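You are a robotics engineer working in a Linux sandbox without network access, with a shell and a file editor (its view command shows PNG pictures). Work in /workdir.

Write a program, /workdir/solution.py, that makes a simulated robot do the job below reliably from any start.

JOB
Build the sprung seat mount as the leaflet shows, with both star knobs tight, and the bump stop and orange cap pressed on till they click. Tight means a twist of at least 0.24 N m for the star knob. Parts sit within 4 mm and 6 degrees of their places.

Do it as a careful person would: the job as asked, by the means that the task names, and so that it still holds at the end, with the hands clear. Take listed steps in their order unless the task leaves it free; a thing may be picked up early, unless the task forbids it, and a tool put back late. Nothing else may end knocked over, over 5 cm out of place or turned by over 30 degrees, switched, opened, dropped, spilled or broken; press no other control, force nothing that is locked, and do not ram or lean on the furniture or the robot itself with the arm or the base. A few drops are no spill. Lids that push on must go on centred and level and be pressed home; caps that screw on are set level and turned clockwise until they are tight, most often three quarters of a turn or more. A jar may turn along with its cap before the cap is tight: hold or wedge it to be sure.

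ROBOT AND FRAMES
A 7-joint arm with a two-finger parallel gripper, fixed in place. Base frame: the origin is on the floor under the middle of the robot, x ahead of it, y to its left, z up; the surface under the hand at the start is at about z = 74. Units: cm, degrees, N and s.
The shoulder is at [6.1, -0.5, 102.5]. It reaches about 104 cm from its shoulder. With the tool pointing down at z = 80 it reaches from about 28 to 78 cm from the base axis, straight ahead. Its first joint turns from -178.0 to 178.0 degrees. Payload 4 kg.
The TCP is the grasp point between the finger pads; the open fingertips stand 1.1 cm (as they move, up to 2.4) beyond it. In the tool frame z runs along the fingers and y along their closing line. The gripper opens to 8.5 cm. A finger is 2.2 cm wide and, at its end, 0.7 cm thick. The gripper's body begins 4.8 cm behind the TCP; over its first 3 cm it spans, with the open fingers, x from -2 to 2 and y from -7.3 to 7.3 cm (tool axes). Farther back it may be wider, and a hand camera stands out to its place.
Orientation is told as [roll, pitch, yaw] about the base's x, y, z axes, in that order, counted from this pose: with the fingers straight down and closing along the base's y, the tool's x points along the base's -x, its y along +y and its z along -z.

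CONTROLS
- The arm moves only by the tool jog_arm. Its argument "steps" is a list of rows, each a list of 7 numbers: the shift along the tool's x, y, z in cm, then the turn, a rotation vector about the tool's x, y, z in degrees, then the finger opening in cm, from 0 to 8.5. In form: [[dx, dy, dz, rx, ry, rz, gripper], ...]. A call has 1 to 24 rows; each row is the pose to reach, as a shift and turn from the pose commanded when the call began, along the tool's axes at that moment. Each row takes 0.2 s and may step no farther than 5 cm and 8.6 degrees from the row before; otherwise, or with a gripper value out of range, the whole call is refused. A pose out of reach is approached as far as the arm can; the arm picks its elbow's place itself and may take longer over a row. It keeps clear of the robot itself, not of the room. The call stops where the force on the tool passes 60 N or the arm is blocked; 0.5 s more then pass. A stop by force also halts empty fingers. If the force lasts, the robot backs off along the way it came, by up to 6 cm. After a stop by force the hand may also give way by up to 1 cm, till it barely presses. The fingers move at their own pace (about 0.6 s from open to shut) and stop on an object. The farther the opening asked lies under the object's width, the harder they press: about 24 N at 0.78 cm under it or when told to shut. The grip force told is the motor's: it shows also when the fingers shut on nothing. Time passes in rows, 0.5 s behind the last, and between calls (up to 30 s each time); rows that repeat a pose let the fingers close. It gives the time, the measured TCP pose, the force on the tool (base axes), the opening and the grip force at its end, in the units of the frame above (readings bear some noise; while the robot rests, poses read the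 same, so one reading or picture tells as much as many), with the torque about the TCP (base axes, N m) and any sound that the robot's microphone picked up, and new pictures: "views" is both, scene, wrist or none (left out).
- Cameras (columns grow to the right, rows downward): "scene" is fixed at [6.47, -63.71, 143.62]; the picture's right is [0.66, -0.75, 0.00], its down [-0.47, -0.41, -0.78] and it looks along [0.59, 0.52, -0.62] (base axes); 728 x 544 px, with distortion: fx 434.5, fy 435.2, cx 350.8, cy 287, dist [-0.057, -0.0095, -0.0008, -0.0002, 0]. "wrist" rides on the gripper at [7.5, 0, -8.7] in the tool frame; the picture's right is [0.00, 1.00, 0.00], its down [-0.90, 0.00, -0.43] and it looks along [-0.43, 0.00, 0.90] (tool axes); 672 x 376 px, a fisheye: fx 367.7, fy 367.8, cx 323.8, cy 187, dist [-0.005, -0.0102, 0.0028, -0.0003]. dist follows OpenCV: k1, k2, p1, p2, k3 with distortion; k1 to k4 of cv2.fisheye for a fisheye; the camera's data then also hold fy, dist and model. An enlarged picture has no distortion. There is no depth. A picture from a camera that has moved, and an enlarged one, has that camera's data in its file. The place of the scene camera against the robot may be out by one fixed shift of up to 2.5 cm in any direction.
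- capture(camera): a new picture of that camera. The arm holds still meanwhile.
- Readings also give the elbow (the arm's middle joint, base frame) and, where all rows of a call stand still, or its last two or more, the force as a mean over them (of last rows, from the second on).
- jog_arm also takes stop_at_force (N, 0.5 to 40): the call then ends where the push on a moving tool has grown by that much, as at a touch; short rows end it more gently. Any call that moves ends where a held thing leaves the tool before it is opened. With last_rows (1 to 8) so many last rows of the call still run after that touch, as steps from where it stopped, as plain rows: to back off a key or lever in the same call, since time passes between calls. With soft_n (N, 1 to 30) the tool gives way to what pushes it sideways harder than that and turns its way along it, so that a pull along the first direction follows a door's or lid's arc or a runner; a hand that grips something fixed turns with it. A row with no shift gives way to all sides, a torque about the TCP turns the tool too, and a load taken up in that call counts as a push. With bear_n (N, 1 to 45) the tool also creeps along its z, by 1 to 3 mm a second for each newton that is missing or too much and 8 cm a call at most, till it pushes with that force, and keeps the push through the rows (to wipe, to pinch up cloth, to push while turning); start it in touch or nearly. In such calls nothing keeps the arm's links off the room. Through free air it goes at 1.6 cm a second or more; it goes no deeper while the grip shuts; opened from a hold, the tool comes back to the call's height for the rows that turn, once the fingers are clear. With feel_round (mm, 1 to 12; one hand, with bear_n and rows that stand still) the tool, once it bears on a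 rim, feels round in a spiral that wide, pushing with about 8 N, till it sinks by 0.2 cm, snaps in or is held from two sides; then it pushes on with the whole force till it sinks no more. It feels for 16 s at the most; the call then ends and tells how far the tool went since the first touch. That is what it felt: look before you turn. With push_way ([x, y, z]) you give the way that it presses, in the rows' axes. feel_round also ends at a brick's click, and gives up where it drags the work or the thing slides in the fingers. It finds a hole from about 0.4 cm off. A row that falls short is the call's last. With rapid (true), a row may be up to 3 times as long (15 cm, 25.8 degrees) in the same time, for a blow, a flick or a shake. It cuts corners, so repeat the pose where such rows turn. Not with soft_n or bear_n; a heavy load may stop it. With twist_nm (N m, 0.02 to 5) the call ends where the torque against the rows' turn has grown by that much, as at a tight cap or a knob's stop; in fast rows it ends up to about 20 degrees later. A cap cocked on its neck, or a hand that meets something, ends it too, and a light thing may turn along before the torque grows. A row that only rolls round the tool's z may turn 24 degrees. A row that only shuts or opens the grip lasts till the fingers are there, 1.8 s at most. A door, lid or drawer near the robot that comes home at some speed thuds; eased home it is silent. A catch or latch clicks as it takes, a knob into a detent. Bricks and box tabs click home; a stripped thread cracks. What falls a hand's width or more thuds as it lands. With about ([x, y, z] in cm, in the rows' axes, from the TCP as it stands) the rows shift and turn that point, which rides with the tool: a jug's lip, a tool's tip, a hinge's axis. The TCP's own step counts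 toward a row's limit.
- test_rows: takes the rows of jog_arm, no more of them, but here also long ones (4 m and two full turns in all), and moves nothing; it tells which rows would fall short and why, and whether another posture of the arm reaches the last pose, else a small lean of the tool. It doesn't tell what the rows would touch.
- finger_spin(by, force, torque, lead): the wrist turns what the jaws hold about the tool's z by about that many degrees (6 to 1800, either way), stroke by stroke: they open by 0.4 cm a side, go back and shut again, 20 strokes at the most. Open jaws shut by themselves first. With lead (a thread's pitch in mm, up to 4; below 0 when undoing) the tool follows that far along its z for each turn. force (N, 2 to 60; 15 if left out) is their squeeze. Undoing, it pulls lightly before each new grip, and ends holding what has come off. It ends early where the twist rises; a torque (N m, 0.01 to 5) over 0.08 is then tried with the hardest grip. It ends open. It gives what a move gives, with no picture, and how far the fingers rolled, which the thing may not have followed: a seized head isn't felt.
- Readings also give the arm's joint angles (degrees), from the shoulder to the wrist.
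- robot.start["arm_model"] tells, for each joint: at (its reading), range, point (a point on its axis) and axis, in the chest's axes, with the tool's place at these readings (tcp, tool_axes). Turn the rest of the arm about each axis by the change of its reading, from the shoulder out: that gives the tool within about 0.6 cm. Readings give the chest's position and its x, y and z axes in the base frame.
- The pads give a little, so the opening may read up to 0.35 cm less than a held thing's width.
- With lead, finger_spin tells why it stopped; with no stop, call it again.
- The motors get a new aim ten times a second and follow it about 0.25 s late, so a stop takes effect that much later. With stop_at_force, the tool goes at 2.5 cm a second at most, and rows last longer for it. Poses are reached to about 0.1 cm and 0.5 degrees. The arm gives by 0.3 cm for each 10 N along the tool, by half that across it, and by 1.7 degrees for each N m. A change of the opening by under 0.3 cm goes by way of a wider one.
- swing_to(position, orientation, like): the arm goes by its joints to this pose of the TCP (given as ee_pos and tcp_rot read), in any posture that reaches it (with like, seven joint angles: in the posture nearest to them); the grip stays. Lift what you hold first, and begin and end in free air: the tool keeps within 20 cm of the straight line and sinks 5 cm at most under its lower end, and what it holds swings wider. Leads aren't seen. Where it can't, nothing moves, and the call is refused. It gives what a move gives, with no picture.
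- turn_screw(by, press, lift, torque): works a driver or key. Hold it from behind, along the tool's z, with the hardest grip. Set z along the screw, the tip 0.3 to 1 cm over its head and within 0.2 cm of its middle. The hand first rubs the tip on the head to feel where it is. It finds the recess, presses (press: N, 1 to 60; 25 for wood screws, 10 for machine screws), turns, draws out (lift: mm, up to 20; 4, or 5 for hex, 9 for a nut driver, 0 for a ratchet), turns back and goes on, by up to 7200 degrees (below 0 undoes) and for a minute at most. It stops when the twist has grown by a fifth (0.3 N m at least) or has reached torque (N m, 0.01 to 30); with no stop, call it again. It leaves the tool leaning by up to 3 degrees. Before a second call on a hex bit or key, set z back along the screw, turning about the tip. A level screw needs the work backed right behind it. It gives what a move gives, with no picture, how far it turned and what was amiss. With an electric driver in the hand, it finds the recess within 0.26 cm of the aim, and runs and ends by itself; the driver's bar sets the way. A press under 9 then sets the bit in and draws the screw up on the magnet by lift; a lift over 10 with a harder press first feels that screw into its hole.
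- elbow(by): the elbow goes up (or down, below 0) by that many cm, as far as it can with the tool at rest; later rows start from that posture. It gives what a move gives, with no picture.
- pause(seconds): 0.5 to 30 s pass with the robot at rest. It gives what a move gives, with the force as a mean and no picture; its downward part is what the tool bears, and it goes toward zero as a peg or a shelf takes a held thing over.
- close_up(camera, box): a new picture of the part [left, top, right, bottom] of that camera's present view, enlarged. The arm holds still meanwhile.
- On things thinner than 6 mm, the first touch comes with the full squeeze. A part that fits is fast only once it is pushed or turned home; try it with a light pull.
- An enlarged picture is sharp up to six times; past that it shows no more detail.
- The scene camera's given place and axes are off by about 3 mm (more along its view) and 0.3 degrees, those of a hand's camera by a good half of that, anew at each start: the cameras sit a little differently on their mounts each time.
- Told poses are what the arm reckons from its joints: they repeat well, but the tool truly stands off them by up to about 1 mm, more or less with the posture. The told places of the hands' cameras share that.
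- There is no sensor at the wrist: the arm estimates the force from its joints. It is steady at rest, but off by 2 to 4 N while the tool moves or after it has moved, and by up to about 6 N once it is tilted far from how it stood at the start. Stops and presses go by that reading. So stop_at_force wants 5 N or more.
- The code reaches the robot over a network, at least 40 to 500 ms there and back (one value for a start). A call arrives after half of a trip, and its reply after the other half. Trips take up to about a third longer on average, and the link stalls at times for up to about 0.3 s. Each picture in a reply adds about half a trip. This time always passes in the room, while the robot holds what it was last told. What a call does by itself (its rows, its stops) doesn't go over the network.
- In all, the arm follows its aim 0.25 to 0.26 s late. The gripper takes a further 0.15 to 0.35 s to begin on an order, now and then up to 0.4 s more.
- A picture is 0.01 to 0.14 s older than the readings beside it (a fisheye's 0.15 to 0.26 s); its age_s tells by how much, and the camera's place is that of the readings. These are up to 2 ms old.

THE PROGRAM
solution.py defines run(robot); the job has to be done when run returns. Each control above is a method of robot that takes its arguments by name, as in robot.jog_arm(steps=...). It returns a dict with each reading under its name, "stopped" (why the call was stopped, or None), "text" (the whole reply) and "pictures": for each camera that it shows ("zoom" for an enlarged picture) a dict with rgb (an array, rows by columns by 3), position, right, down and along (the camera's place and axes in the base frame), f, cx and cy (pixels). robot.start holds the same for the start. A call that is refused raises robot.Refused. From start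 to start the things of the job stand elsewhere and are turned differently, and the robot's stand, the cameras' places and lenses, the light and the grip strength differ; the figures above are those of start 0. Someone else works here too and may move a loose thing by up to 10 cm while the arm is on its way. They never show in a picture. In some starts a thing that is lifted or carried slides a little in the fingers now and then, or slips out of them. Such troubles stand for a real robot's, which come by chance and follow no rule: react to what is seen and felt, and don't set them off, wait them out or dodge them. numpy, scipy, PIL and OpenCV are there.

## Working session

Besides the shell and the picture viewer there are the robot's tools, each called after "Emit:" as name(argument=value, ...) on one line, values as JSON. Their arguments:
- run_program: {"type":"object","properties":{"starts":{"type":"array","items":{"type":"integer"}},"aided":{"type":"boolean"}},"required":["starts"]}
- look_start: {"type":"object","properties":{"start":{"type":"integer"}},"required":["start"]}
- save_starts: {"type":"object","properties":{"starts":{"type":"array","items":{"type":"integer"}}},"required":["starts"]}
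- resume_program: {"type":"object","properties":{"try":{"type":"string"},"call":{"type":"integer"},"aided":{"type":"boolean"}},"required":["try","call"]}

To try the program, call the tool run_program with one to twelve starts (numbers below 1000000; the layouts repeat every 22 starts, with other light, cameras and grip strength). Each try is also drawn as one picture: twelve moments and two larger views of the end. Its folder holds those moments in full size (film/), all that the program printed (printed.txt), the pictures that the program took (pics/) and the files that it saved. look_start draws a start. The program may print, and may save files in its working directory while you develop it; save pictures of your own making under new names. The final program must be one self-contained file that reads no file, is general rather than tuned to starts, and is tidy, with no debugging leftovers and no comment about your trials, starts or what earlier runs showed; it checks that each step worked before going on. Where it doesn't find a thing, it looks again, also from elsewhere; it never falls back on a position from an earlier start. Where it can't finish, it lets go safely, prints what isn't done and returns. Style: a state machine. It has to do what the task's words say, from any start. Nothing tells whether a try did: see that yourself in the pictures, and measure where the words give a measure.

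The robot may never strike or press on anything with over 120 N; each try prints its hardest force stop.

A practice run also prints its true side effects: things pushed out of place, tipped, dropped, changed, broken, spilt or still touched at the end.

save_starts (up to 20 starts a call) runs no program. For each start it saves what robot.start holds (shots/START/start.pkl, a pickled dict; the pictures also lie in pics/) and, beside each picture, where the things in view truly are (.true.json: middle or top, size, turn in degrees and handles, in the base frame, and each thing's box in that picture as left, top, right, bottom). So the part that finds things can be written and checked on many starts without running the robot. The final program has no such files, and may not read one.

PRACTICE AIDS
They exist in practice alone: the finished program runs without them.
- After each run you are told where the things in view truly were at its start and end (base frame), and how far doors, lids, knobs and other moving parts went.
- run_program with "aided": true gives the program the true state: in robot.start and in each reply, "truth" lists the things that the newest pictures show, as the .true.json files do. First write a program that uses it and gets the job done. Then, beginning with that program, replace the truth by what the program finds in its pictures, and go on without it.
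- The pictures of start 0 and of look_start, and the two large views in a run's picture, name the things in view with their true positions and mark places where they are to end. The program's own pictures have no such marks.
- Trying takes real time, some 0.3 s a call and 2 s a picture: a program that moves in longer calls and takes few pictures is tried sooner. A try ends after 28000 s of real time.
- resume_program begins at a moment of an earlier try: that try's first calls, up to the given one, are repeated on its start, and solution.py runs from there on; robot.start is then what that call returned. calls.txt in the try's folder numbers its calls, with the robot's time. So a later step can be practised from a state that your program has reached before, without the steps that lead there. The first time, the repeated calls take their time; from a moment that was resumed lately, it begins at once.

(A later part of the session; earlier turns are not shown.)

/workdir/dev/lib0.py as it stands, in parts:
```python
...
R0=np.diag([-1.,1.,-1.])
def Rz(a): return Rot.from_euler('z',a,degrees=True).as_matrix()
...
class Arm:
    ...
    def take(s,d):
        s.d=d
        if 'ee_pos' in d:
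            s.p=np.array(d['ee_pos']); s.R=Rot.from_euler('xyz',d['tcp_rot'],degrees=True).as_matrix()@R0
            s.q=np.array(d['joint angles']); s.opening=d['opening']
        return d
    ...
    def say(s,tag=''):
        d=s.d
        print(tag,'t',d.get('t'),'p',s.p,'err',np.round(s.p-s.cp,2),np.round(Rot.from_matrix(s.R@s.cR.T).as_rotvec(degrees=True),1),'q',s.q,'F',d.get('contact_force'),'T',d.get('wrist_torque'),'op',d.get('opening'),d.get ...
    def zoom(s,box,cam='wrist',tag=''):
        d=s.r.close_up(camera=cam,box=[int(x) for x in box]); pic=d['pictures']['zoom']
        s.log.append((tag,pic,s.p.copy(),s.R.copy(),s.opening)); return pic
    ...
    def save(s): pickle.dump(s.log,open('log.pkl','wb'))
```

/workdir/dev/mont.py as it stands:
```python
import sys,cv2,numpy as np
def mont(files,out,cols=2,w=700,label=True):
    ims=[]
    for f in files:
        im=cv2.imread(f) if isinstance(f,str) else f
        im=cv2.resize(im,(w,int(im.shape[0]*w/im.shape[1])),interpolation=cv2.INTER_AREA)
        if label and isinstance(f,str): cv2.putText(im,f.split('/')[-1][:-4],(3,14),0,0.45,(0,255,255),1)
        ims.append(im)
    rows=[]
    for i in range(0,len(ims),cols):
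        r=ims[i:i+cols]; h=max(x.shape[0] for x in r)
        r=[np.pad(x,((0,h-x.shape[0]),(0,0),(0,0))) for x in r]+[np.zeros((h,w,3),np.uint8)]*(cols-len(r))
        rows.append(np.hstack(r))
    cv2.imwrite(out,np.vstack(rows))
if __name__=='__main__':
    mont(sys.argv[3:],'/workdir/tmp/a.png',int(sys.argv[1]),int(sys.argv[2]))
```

View /workdir/tmp/a.png

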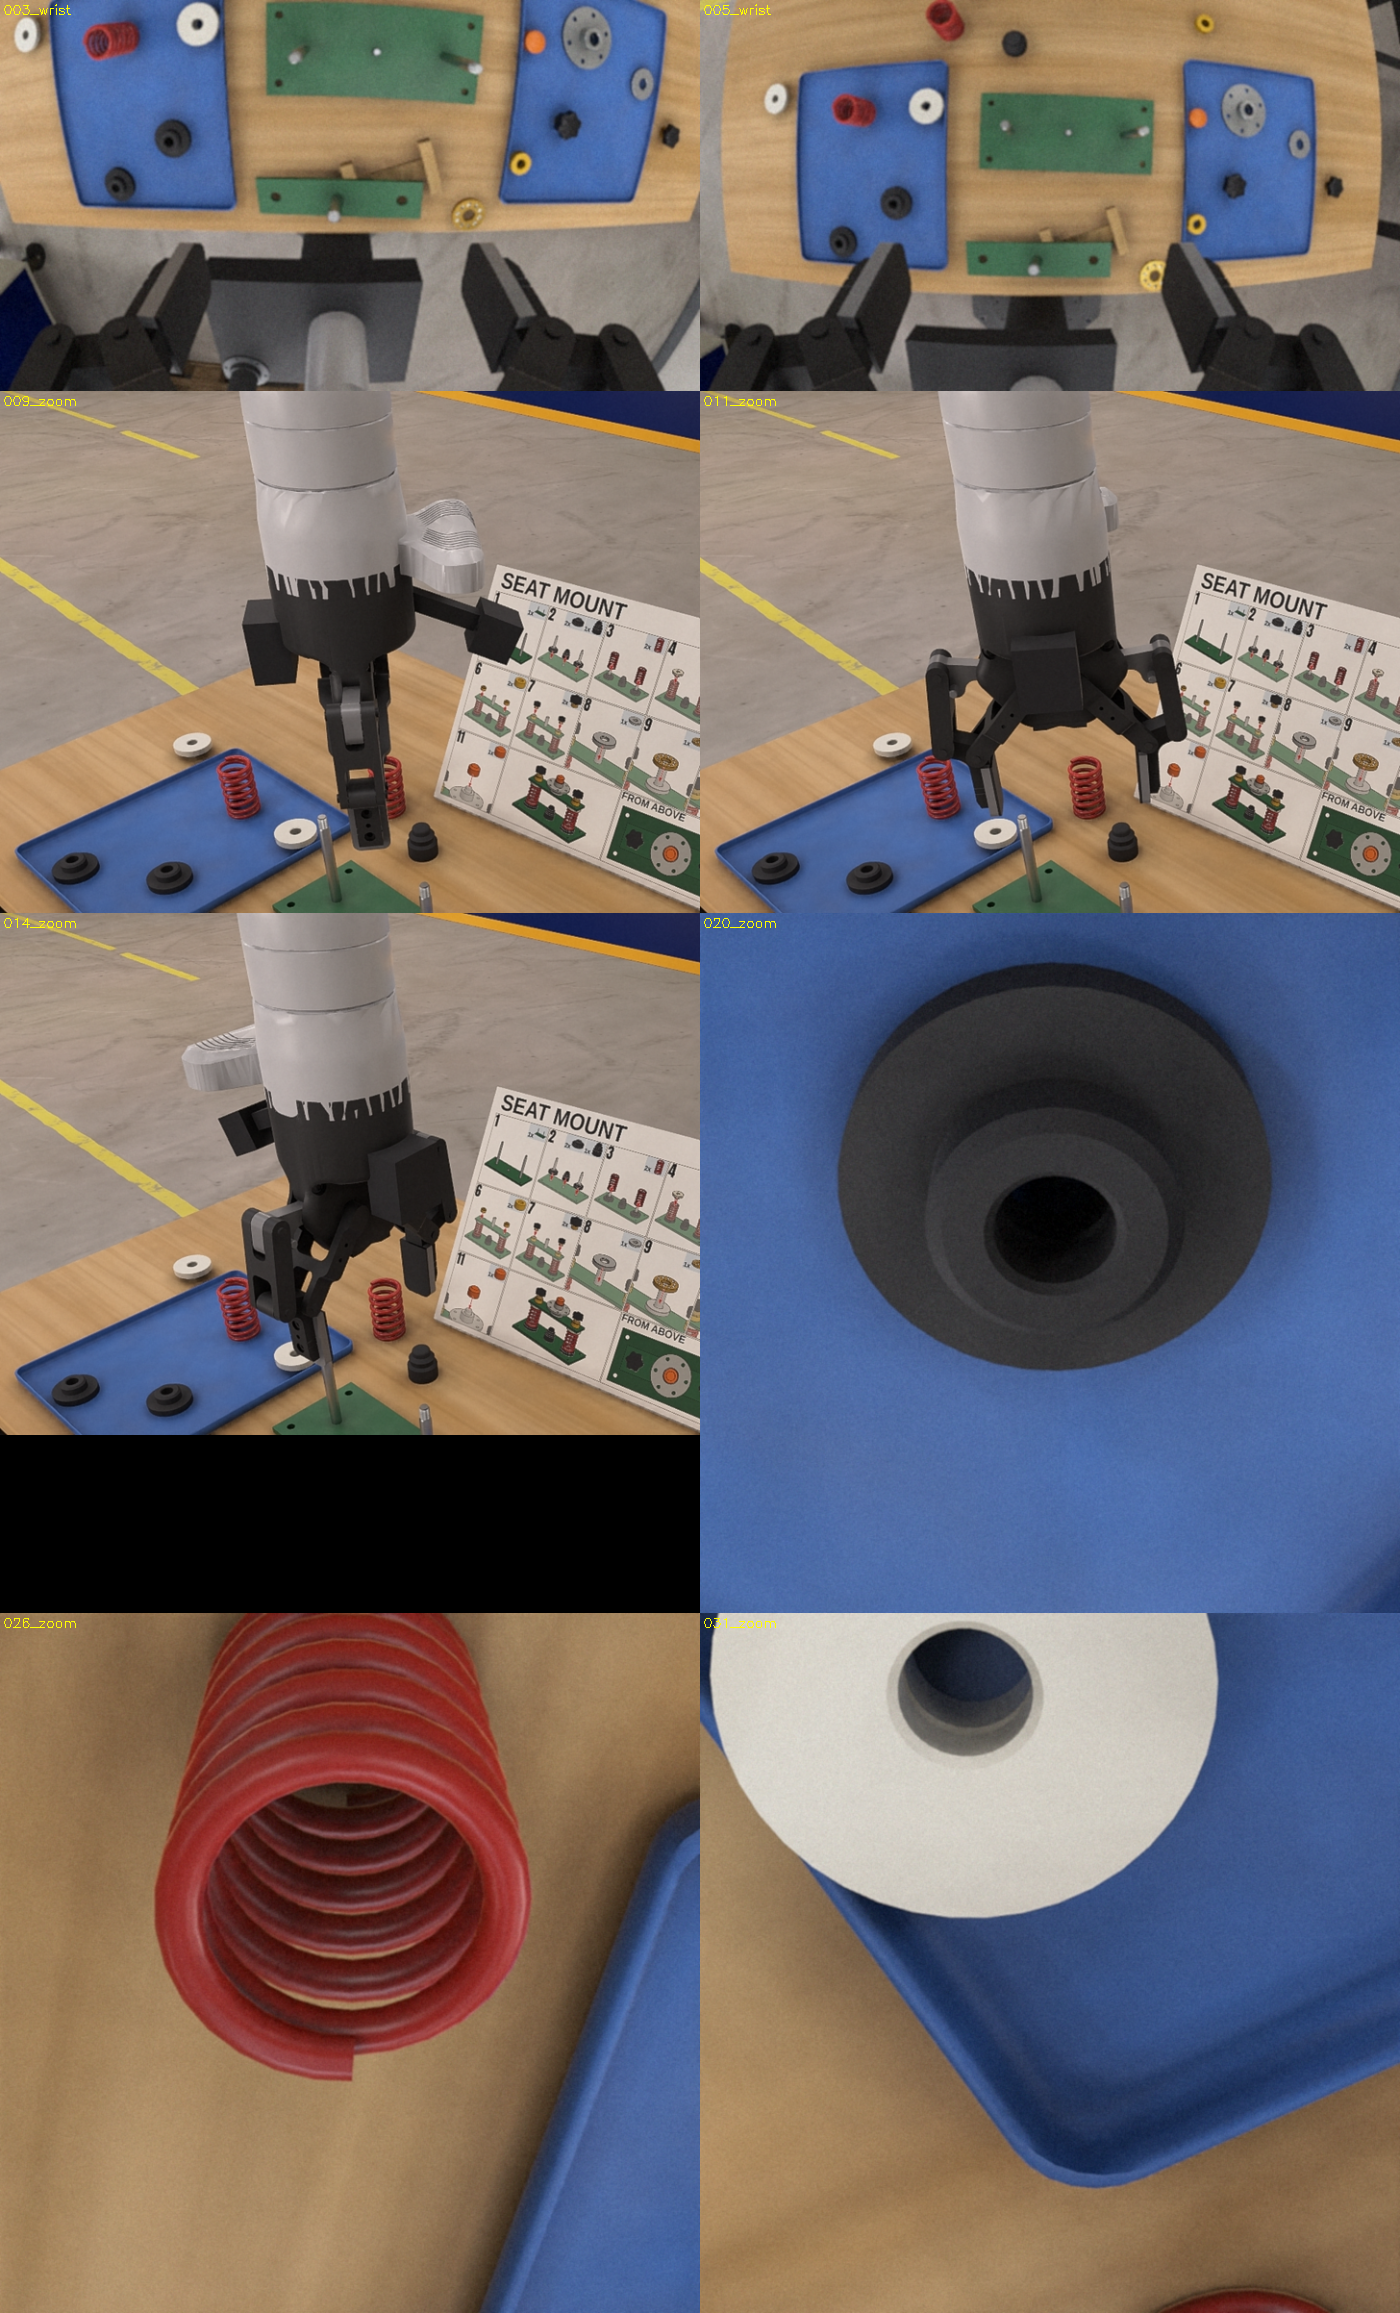

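```bash
cd /workdir; python3 - <<'EOF'
import pickle
L=pickle.load(open('runs/004_start0/log.pkl','rb'))
for tag,pic,p,R,o in L[:7]:
    print(tag,{k:(v if k!='rgb' else v.shape) for k,v in pic.items()},p)
EOF
cat >> dev/lib0.py <<'EOF'
AX=np.array([6.,0.])
def azim(p): return np.degrees(np.arctan2(p[1]-AX[1],p[0]-AX[0]))
def wrap(a): return (a+180)%360-180
def compose(az,lean,twist):
    return Rz(az)@Rot.from_rotvec([lean[0],lean[1],0],degrees=True).as_matrix()@Rz(twist+180)@R0
def decompose(az,R):
    L=Rz(-az)@R; z=L[:,2]; ax=np.cross([0,0,-1.],z); n=np.linalg.norm(ax)
    lean=ax/n*np.degrees(np.arctan2(n,-z[2])) if n>1e-9 else np.zeros(3)
    M=Rot.from_rotvec(-lean,degrees=True).as_matrix()@L@R0
    return lean[:2],wrap(np.degrees(np.arctan2(M[1,0],M[0,0]))-180)
def go(s,p,R,grip=None,hold=0):
    if grip is not None: s.grip=grip
    p=np.array(p,float)
    def par(p,R):
        az=azim(p); l,t=decompose(az,R); return np.r_[az,np.hypot(*(p[:2]-AX)),p[2],l,t]
    a,b=par(s.p,s.R),par(p,R)
    if abs(a[5]-s.q[6])>180: a[5]+=360*np.sign(s.q[6]-a[5])
    def pose(u):
        v=a+(b-a)*u
        return np.r_[AX+v[1]*np.array([np.cos(np.radians(v[0])),np.sin(np.radians(v[0]))]),v[2]],compose(v[0],v[3:5],v[5])
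    n=1
    while True:
        P=[pose(k/n) for k in range(n+1)]
        if all(np.linalg.norm(x[0]-y[0])<4.7 and Rot.from_matrix(x[1].T@y[1]).magnitude()<np.radians(8) for x,y in zip(P,P[1:])): break
        n+=1
    P=P[1:]+[P[-1]]*hold
    for i in range(0,len(P),20):
        rows=[[*map(float,s.R.T@(x-s.p)),*map(float,Rot.from_matrix(s.R.T@y).as_rotvec(degrees=True)),s.grip] for x,y in P[i:i+20]]
        s.take(s.r.jog_arm(steps=rows))
    s.cp,s.cR=p,R
    return s.d
Arm.go=go
def pix(s,X):
    v=s.R.T@(np.array(X)-s.p)-[7.5,0,-8.7]
    x,y,z=v[1],v@[-.9026,0,-.4305],v@[-.4305,0,.9026]
    r=np.hypot(x,y); th=np.arctan2(r,z)
    return np.array([323.8+367.7*th*x/r,187+367.7*th*y/r]),np.linalg.norm(v)
def shoot(s,X,rad,tag):
    uv,d=pix(s,X); h=max(367.7*rad/d,56)
    return s.zoom([max(0,uv[0]-h),max(0,uv[1]-h),min(672,uv[0]+h),min(376,uv[1]+h)],tag=tag)
Arm.shoot=shoot
EOF
cat dev/lib0.py > solution.py; cat >> solution.py <<'EOF'
def run(robot):
    a=Arm(robot)
    T=[('seat',[39.1,20.9,75.3],3.2),('spring',[52.8,26.2,77.9],4.8),('bush',[56.5,43.6,74.9],3.2),('bump',[62.2,3.2,76],3.2),
       ('flange',[53.8,-32.5,75.4],5),('race',[49.1,-44.1,74.8],3),('knob',[42.1,-52.6,75.4],3),('cap',[52,-23.8,75.2],2.2),('buffer',[36.1,-24,75.1],2.2),('cage',[28.1,-18,74.4],3)]
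    for name,c,rad in T:
        c=np.array(c); az=azim(c)
        top={'spring':4,'bump':2}.get(name,1)
        tw0={'bump':120}.get(name,90)
        for lean,tw,off in (((0,0),tw0,[0,0,4+top]),((0,0),-tw0,[0,0,4+top]),((0,-55),120,None)):
            R=compose(az,lean,tw)
            if off is None:
                R=compose(az,(0,-50),90) if name!='bump' else compose(az,(-55,0),0)
                p=c-R[:,2]*(9+top)+R[:,0]*0
                if name in('buffer','cage','seat'): R=compose(az,(50 if name!='seat' else -50,0),0); p=c-R[:,2]*(9+top)
            else: p=c+off
            a.go([a.p[0],a.p[1],95],a.R); a.go([p[0],p[1],95],R); a.go(p,R,hold=1); a.say(name); 
            a.shoot(c,rad,name)
    a.go([a.p[0],a.p[1],100],a.R)
    c=np.array([49.2,-4.4,75])
    for tw in (0,60,140,-60,-140):
        R=compose(azim(c),(0,0),tw)
        a.go(c+[0,0,22]+R[:,0]*0,R,hold=1); a.say('base'); a.zoom([60,40,590,340],tag='base')
    for dy in (7,-7):
      for tw in (0,140):
        R=compose(azim(c),(0,0),tw); x=c+[0.24*dy/7,dy,11.2]
        a.go(x+[0,0,4],R,hold=1); a.shoot(x-[0,0,1],2.2,'post')
    R=compose(azim(c),(0,-40),90); a.go([a.p[0],a.p[1],98],R); a.go(x-R[:,2]*7,R,hold=1); a.shoot(x-[0,0,1],2.2,'post');  a.shoot(c+[0,0,.5],2,'peg')
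    a.go([a.p[0],a.p[1],98],a.R)
    c=np.array([31.1,0.1,76])
    for tw in (0,80,-80):
        R=compose(azim(c),(0,0),tw)
        a.go(c+[0,0,18],R,hold=1); a.say('plate'); a.shoot(c,12,'plate')
    a.go(c+[0,0,10],R,hold=1); a.shoot(c+[0,0,3],3.5,'spindle')
    a.go([a.p[0],a.p[1],100],a.R)
    a.save()
EOF
```

```text
top {'position': array([ 5.2480e+01, -4.0000e-02,  1.1865e+02]), 'right': array([-1.e-03, -1.e+00, -5.e-04]), 'down': array([-9.027e-01,  7.000e-04,  4.303e-01]), 'along': array([-4.303e-01,  9.000e-04, -9.027e-01]), 'f': 367.7, 'cx': 323.8, 'cy': 187.0, 'fy': 367.8, 'dist': array([-0.005 , -0.0102,  0.0028, -0.0003]), 'model': 'fisheye', 'age_s': 0.218, 'rgb': (376, 672, 3)} [ 4.5000e+01 -3.0000e-02  1.0997e+02]
top {'position': array([ 4.6010e+01, -2.0000e-02,  1.2874e+02]), 'right': array([ 1.e-03, -1.e+00,  6.e-04]), 'down': array([-0.9955, -0.001 ,  0.0955]), 'along': array([-9.550e-02, -7.000e-04, -9.955e-01]), 'f': 367.7, 'cx': 323.8, 'cy': 187.0, 'fy': 367.8, 'dist': array([-0.005 , -0.0102,  0.0028, -0.0003]), 'model': 'fisheye', 'age_s': 0.244, 'rgb': (376, 672, 3)} [ 4.1940e+01 -2.0000e-02  1.1799e+02]
hand {'position': array([  6.47, -63.71, 143.62]), 'right': array([ 0.6614, -0.75  ,  0.    ]), 'down': array([-0.465 , -0.4101, -0.7846]), 'along': array([ 0.5885,  0.5189, -0.62  ]), 'f': 951.1, 'cx': 560.5, 'cy': 475.6, 'age_s': 0.078, 'rgb': (543, 728, 3)} [ 35.04 -25.01 110.01]
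hand {'position': array([  6.47, -63.71, 143.62]), 'right': array([ 0.6614, -0.75  ,  0.    ]), 'down': array([-0.465 , -0.4101, -0.7846]), 'along': array([ 0.5885,  0.5189, -0.62  ]), 'f': 951.1, 'cx': 560.5, 'cy': 475.6, 'age_s': 0.1, 'rgb': (543, 728, 3)} [ 35.01 -25.05 109.98]
hand {'position': array([  6.47, -63.71, 143.62]), 'right': array([ 0.6614, -0.75  ,  0.    ]), 'down': array([-0.465 , -0.4101, -0.7846]), 'along': array([ 0.5885,  0.5189, -0.62  ]), 'f': 951.1, 'cx': 560.5, 'cy': 475.6, 'age_s': 0.067, 'rgb': (543, 728, 3)} [ 35.04 -25.01 110.02]
spring seat {'position': array([45.39, 24.94, 88.93]), 'right': array([ 5.355e-01, -8.446e-01,  5.000e-04]), 'down': array([-0.7631, -0.4836,  0.429 ]), 'along': array([-0.362 , -0.23  , -0.9033]), 'f': 1300.0, 'cx': 335.0, 'cy': 210.4, 'age_s': 0.22, 'rgb': (672, 672, 3)} [39.11 20.94 80.2 ]
coil spring {'position': array([66.9 ,  5.4 , 93.64]), 'right': array([-0.9774, -0.2116,  0.0056]), 'down': array([-0.1885,  0.8821,  0.4316]), 'along': array([-0.0962,  0.4207, -0.9021]), 'f': 1300.0, 'cx': 335.0, 'cy': 210.4, 'age_s': 0.237, 'rgb': (672, 672, 3)} [65.31 12.81 85.  ]
```

Emit:
run_program(starts=[0])

```text
start 0: the program ran to its end; ended at 344 s after 171 calls; force stops 0; side effects: none; picture: runs/005_start0/film.png
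truly, at the start (base frame, cm): mount base middle [49.2, -4.4, 80.1], turned 88.0 degrees; spring seat middle [39.1, 20.9, 75.3], turned -47.0 degrees; coil spring middle [65.3, 12.8, 77.5], turned 106.0 degrees; guide bush middle [53.2, 15.7, 75.3], turned -72.0 degrees; rebound buffer middle [36.1, -24.0, 75.1], turned 29.0 degrees; spring seat middle [32.9, 30.7, 75.3], turned 76.0 degrees; coil spring middle [52.8, 26.2, 77.9], turned 88.0 degrees; guide bush middle [56.5, 43.6, 74.9], turned -40.0 degrees; rebound buffer middle [67.3, -26.0, 74.7], turned 176.0 degrees; bridge plate middle [31.1, 0.1, 77.8], turned 91.0 degrees; bearing race middle [49.1, -44.1, 74.8], turned -155.0 degrees; ball cage middle [28.1, -18.0, 74.4], turned -173.0 degrees; seat flange middle [53.8, -32.5, 75.4], turned 170.0 degrees; star knob middle [42.0, -29.9, 75.8], turned -133.0 degrees; star knob middle [42.1, -52.6, 75.4], turned 138.0 degrees; bump stop middle [62.2, 3.2, 76.0], turned 147.0 degrees
truly, at the end (base frame, cm): mount base middle [49.2, -4.4, 80.1], turned 88.0 degrees; spring seat middle [39.1, 20.9, 75.3], turned -47.0 degrees; coil spring middle [65.3, 12.8, 77.5], turned 106.0 degrees; guide bush middle [53.2, 15.7, 75.3], turned -72.0 degrees; rebound buffer middle [36.1, -24.0, 75.1], turned 29.0 degrees; spring seat middle [32.9, 30.7, 75.3], turned 76.0 degrees; coil spring middle [52.8, 26.2, 77.9], turned 88.0 degrees; guide bush middle [56.5, 43.6, 74.9], turned -40.0 degrees; rebound buffer middle [67.3, -26.0, 74.7], turned 176.0 degrees; bridge plate middle [31.1, 0.1, 77.8], turned 91.0 degrees; bearing race middle [49.1, -44.1, 74.8], turned -155.0 degrees; ball cage middle [28.1, -18.0, 74.4], turned -173.0 degrees; seat flange middle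 [53.8, -32.5, 75.4], turned 170.0 degrees; star knob middle [42.0, -29.9, 75.8], turned -133.0 degrees; star knob middle [42.1, -52.6, 75.4], turned 138.0 degrees; bump stop middle [62.2, 3.2, 76.0], turned 147.0 degrees
-1.0, 1.8] T [-0.09, 0.09, 0.0] op 8.5 0.0 stop None
buffer t 244.7 p [ 36.01 -24.01  80.11] err [-0.09 -0.01  0.01] [0.1 0.2 0.1] q [  2.9  47.6  64.3 118.6 -56.3  53.  -34.5] F [0.6, 0.2, 0.5] T [-0.13, 0.37, 0.14] op 8.5 0.1 stop None
buffer t 251.8 p [ 31.3  -29.98  81.5 ] err [-0.02  0.01 -0.03] [0.2 0.1 0.1] q [-58.2  56.   32.1  97.1 -54.8  89.1  80.1] F [1.6, -1.3, 0.8] T [-0.09, 0.47, 0.24] op 8.5 0.0 stop None
cage t 259.0 p [ 28.06 -18.    79.43] err [-0.04  0.    0.03] [ 0.  -0.1  0.1] q [-28.1  26.4  14.8 135.9 -20.2  19.5 111.5] F [-1.5, 0.8, 1.7] T [-0.06, -0.09, -0.09] op 8.5 0.0 stop None
cage t 268.8 p [ 27.98 -17.93  79.36] err [-0.12  0.07 -0.04] [0.1 0.1 0.2] q [-21.4  27.3  23.6 136.3 -30.5  21.2 -57.5] F [-0.2, -0.6, 0.9] T [0.03, -0.04, -0.04] op 8.5 0.1 stop None
cage t 276.4 p [ 23.22 -23.87  80.88] err [-0.04  0.07  0.05] [0.3 0.2 0.1] q [-81.7  48.7   7.8 111.5 -38.1  69.2  79.9] F [1.4, -2.7, 1.7] T [-0.1, 0.31, 0.08] op 8.5 0.0 stop None
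base t 282.1 p [49.14 -4.54 97.14] err [-0.06 -0.14  0.14] [ 0.5 -0.4 -0.3] q [-9.7 21.  -4.4 95.   1.2 63.8 -1.1] F [0.0, 0.6, 0.8] T [-0.04, 0.19, 0.01] op 8.5 0.1 stop None
base t 285.9 p [49.25 -4.41 96.95] err [ 0.05 -0.01 -0.05] [0.2 0.1 0.1] q [-18.2  22.5 -17.   94.2   6.9  64.5  53.7] F [-0.4, -0.6, 0.9] T [0.02, -0.04, -0.17] op 8.5 0.1 stop None
base t 289.4 p [49.24 -4.3  97.03] err [0.04 0.1  0.03] [-0.2  0.1  0. ] q [-29.9  25.3 -35.2  93.8  15.9  66.  125. ] F [-0.1, 0.3, -0.4] T [0.08, 0.02, -0.02] op 8.5 0.1 stop None
base t 296.7 p [49.18 -4.45 97.08] err [-0.02 -0.05  0.08] [-0.  -0.2 -0.2] q [  1.   20.9   9.8  95.3  -3.8  64.  -56.2] F [-0.7, -0.9, 0.0] T [0.24, -0.05, -0.04] op 8.5 0.1 stop None
base t 300.1 p [49.15 -4.33 96.97] err [-0.05  0.07 -0.03] [-0.2  0.1  0. ] q [  12.2   21.9   25.1   95.6   -9.9   64.8 -130.2] F [-1.5, 0.2, 0.5] T [-0.04, -0.15, -0.02] op 8.5 0.1 stop None
plate t 330.4 p [3.112e+01 9.000e-02 9.396e+01] err [ 0.02 -0.01 -0.04] [-0.2 -0.5 -0.1] q [-124.8   -3.1 -118.5  127.    -3.3   51.1    8.5] F [1.4, -0.5, -1.2] T [0.07, 0.33, -0.14] op 8.5 0.0 stop None
plate t 333.9 p [31.16  0.12 94.  ] err [0.06 0.02 0.  ] [ 0.1  0.3 -0.1] q [-130.2   -3.6 -123.2  126.4   -3.9   52.1   89.5] F [0.3, 0.4, 0.7] T [0.02, 0.04, 0.05] op 8.5 0.1 stop None
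plate t 340.1 p [3.111e+01 8.000e-02 9.400e+01] err [ 0.01 -0.02  0.  ] [-0.1 -0.2  0.3] q [-120.3   -4.2 -113.   126.6   -4.8   51.7  -69.3] F [-0.4, 1.3, 0.6] T [-0.26, -0.04, -0.07] op 8.5 0.0 stop None
```

```bash
cd /workdir; cut -c1-150 runs/005_start0/printed.txt | head -30; python3 - <<'EOF'
import pickle,sys
sys.path.insert(0,'dev')
from mont import mont
L=pickle.load(open('runs/005_start0/log.pkl','rb'))
print([(i,l[0]) for i,l in enumerate(L)])
mont([l[1]['rgb'][:,:,::-1].copy() for l in L[:30]],'tmp/a.png',6,270)
mont([l[1]['rgb'][:,:,::-1].copy() for l in L[30:]],'tmp/b.png',4,400)
EOF
```

```text
seat t 5.4 p [39.09 20.88 80.29] err [-0.01 -0.02 -0.01] [0.1 0.1 0.1] q [ 23.   33.4 -12.5 115.5  12.7  32.4  78.1] F [-0.4, -0.6, 0.9] T [0.23, -0.0
seat t 15.5 p [39.04 20.76 80.25] err [-0.06 -0.14 -0.05] [-0.   0.2  0.1] q [ 41.6  32.7  13.5 116.2 -13.7  32.7 -76.2] F [0.4, -1.2, 0.4] T [0.2, 0.
seat t 22.5 p [35.05 27.41 81.72] err [ 0.04  0.03 -0.01] [-0.1 -0.2  0. ] q [ 73.9  52.5   4.8  95.2  35.9  71.6 -61.6] F [0.5, 0.3, 1.0] T [0.13, 0.
spring t 29.2 p [52.81 26.16 85.89] err [ 0.01 -0.04 -0.01] [-0.3 -0.1 -0. ] q [ 15.1  43.8 -25.2  82.1  20.5  58.7  74.4] F [-1.5, -0.2, 0.3] T [0.08
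spring t 38.3 p [52.75 26.18 85.9 ] err [-0.05 -0.02  0.  ] [-0.1 -0.2 -0. ] q [ 38.8  41.1  16.4  83.7 -12.6  56.9 -80.1] F [0.6, -0.2, 0.7] T [-0.05
spring t 51.3 p [44.21 21.32 94.91] err [ 0.1  -0.02  8.65] [0.  0.1 0.1] q [-24.6  26.1 -68.9 144.9 -42.5 -38.2 137.3] F [1.4, -2.0, 1.5] T [-0.1, 0.
bush t 60.2 p [56.52 43.53 79.93] err [ 0.02 -0.07  0.03] [ 0.1 -0.2 -0. ] q [ 45.7  62.3  14.   49.2 -13.1  69.5  96.3] F [-1.2, -0.5, -1.1] T [0.08,
bush t 71.7 p [56.51 43.67 79.86] err [ 0.01  0.07 -0.04] [-0.2 -0.1 -0. ] q [ 54.   65.7  39.   48.9 -36.3  74.8 -73.7] F [0.3, -0.9, 0.5] T [0.1, -0
bush t 83.4 p [50.74 38.6  81.35] err [0.04 0.01 0.02] [-0.1  0.  -0.1] q [ 45.8  45.1   7.  124.8   4.7 -39.8  82.6] F [3.2, -2.2, 0.8] T [0.02, 0.63
bump t 91.2 p [62.17  3.25 82.03] err [-0.03  0.05  0.03] [-0.1 -0.1 -0.2] q [ -2.8  47.6 -11.2  78.5  10.2  54.9 112.4] F [0.3, -0.2, 0.6] T [0.07, 0
bump t 102.5 p [62.25  3.12 82.02] err [ 0.05 -0.08  0.02] [-0.1 -0.2  0.1] q [ 23.8  51.3  39.4  79.9 -34.4  60.9 -94.9] F [-0.5, 1.0, 0.2] T [-0.22,
bump t 110.9 p [61.66 12.16 82.32] err [-0.03 -0.04  0.01] [-0.1 -0.1  0. ] q [ 46.1  71.8  30.7  54.   19.3  84.9 -31.4] F [-1.6, 0.3, 0.2] T [0.07, 
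flange t 119.3 p [ 53.68 -32.64  80.47] err [-0.12 -0.14  0.07] [-0.1  0.6  0.1] q [-33.2  50.    2.   75.   -1.4  55.4  91.2] F [-1.6, 0.3, 0.3] T [0
flange t 129.3 p [ 53.66 -32.55  80.45] err [-0.14 -0.05  0.05] [ 0.1  0.  -0.2] q [-14.6  54.3  39.3  76.7 -35.9  61.6 -65.2] F [-0.4, -1.3, 0.0] T [
flange t 140.9 p [ 47.54 -28.22  81.94] err [ 0.07 -0.03  0.11] [ 0.1 -0.2 -0.2] q [-27.8  43.3   8.9 141.3   4.9 -54.7  82.3] F [-1.0, 0.8, 0.9] T [-
race t 147.2 p [ 49.08 -44.15  79.8 ] err [-0.02 -0.05  0.  ] [ 0.1  0.1 -0.3] q [-50.2  55.8  -9.5  64.6   9.1  60.5  84.3] F [-0.7, -0.1, 0.2] T [-0
race t 158.6 p [ 49.15 -44.01  79.81] err [0.05 0.09 0.01] [ 0.3 -0.   0.1] q [-34.2  56.6  25.5  65.6 -24.   62.9 -75.2] F [-0.2, -0.6, -0.3] T [0.02
race t 168.5 p [ 43.62 -38.58  81.18] err [-0.13  0.04 -0.05] [ 0.1  0.1 -0. ] q [-28.7  46.3  23.4 134.8  13.4 -50.5  68.2] F [-0.9, -0.2, -0.1] T [0
knob t 175.3 p [ 42.09 -52.51  80.34] err [-0.01  0.09 -0.06] [-0.1  0.2  0. ] q [-59.5  58.   -9.5  58.3   9.1  64.2  84.9] F [-0.5, -1.9, 0.7] T [0.
knob t 185.4 p [ 41.99 -52.56  80.39] err [-0.11  0.04 -0.01] [-0.   0.4  0. ] q [-45.7  58.7  23.8  58.8 -21.7  66.6 -77.8] F [-0.7, -0.5, 1.8] T [0.
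knob t 196.8 p [ 37.77 -46.23  81.77] err [ 0.    0.05 -0.06] [-0.   0.  -0.2] q [-37.2  45.7  25.2 130.9  15.4 -46.1  65.2] F [-1.7, -0.2, 0.3] T [-0
cap t 204.6 p [ 52.08 -23.77  80.25] err [0.08 0.03 0.05] [ 0.  -0.1 -0. ] q [-42.8  47.  -26.1  89.2  24.9  49.5  70.3] F [-0.2, 0.2, -0.5] T [-0.01,
cap t 216.2 p [ 51.93 -23.82  80.28] err [-0.07 -0.02  0.08] [0.  0.1 0.1] q [-21.2  43.7  10.5  90.3  -9.9  46.9 -81.7] F [-1.1, 0.2, 0.1] T [-0.14, 
cap t 228.1 p [ 45.24 -20.38  94.7 ] err [ 0.04 -0.1  13.07] [ 0.1  0.2 -0. ] q [-54.3  14.3 -31.2 145.  -15.8 -28.5 107.4] F [0.4, -0.9, 0.0] T [0.15
buffer t 234.5 p [ 36.1  -23.88  80.02] err [ 0.    0.12 -0.08] [ 0.2 -0.  -0.2] q [-20.3  33.9  25.8 117.9 -26.2  33.9 115.6] F [0.6, -1.0, 1.8] T [-
buffer t 244.7 p [ 36.01 -24.01  80.11] err [-0.09 -0.01  0.01] [0.1 0.2 0.1] q [  2.9  47.6  64.3 118.6 -56.3  53.  -34.5] F [0.6, 0.2, 0.5] T [-0.13
buffer t 251.8 p [ 31.3  -29.98  81.5 ] err [-0.02  0.01 -0.03] [0.2 0.1 0.1] q [-58.2  56.   32.1  97.1 -54.8  89.1  80.1] F [1.6, -1.3, 0.8] T [-0.0
cage t 259.0 p [ 28.06 -18.    79.43] err [-0.04  0.    0.03] [ 0.  -0.1  0.1] q [-28.1  26.4  14.8 135.9 -20.2  19.5 111.5] F [-1.5, 0.8, 1.7] T [-0.
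cage t 268.8 p [ 27.98 -17.93  79.36] err [-0.12  0.07 -0.04] [0.1 0.1 0.2] q [-21.4  27.3  23.6 136.3 -30.5  21.2 -57.5] F [-0.2, -0.6, 0.9] T [0.03,
cage t 276.4 p [ 23.22 -23.87  80.88] err [-0.04  0.07  0.05] [0.3 0.2 0.1] q [-81.7  48.7   7.8 111.5 -38.1  69.2  79.9] F [1.4, -2.7, 1.7] T [-0.1, 
[(0, 'seat'), (1, 'seat'), (2, 'seat'), (3, 'spring'), (4, 'spring'), (5, 'spring'), (6, 'bush'), (7, 'bush'), (8, 'bush'), (9, 'bump'), (10, 'bump'), (11, 'bump'), (12, 'flange'), (13, 'flange'), (14, 'flange'), (15, 'race'), (16, 'race'), (17, 'race'), (18, 'knob'), (19, 'knob'), (20, 'knob'), (21, 'cap'), (22, 'cap'), (23, 'cap'), (24, 'buffer'), (25, 'buffer'), (26, 'buffer'), (27, 'cage'), (28, 'cage'), (29, 'cage'), (30, 'base'), (31, 'base'), (32, 'base'), (33, 'base'), (34, 'base'), (35, 'post'), (36, 'post'), (37, 'post'), (38, 'post'), (39, 'post'), (40, 'peg'), (41, 'plate'), (42, 'plate'), (43, 'plate'), (44, 'spindle')]
```

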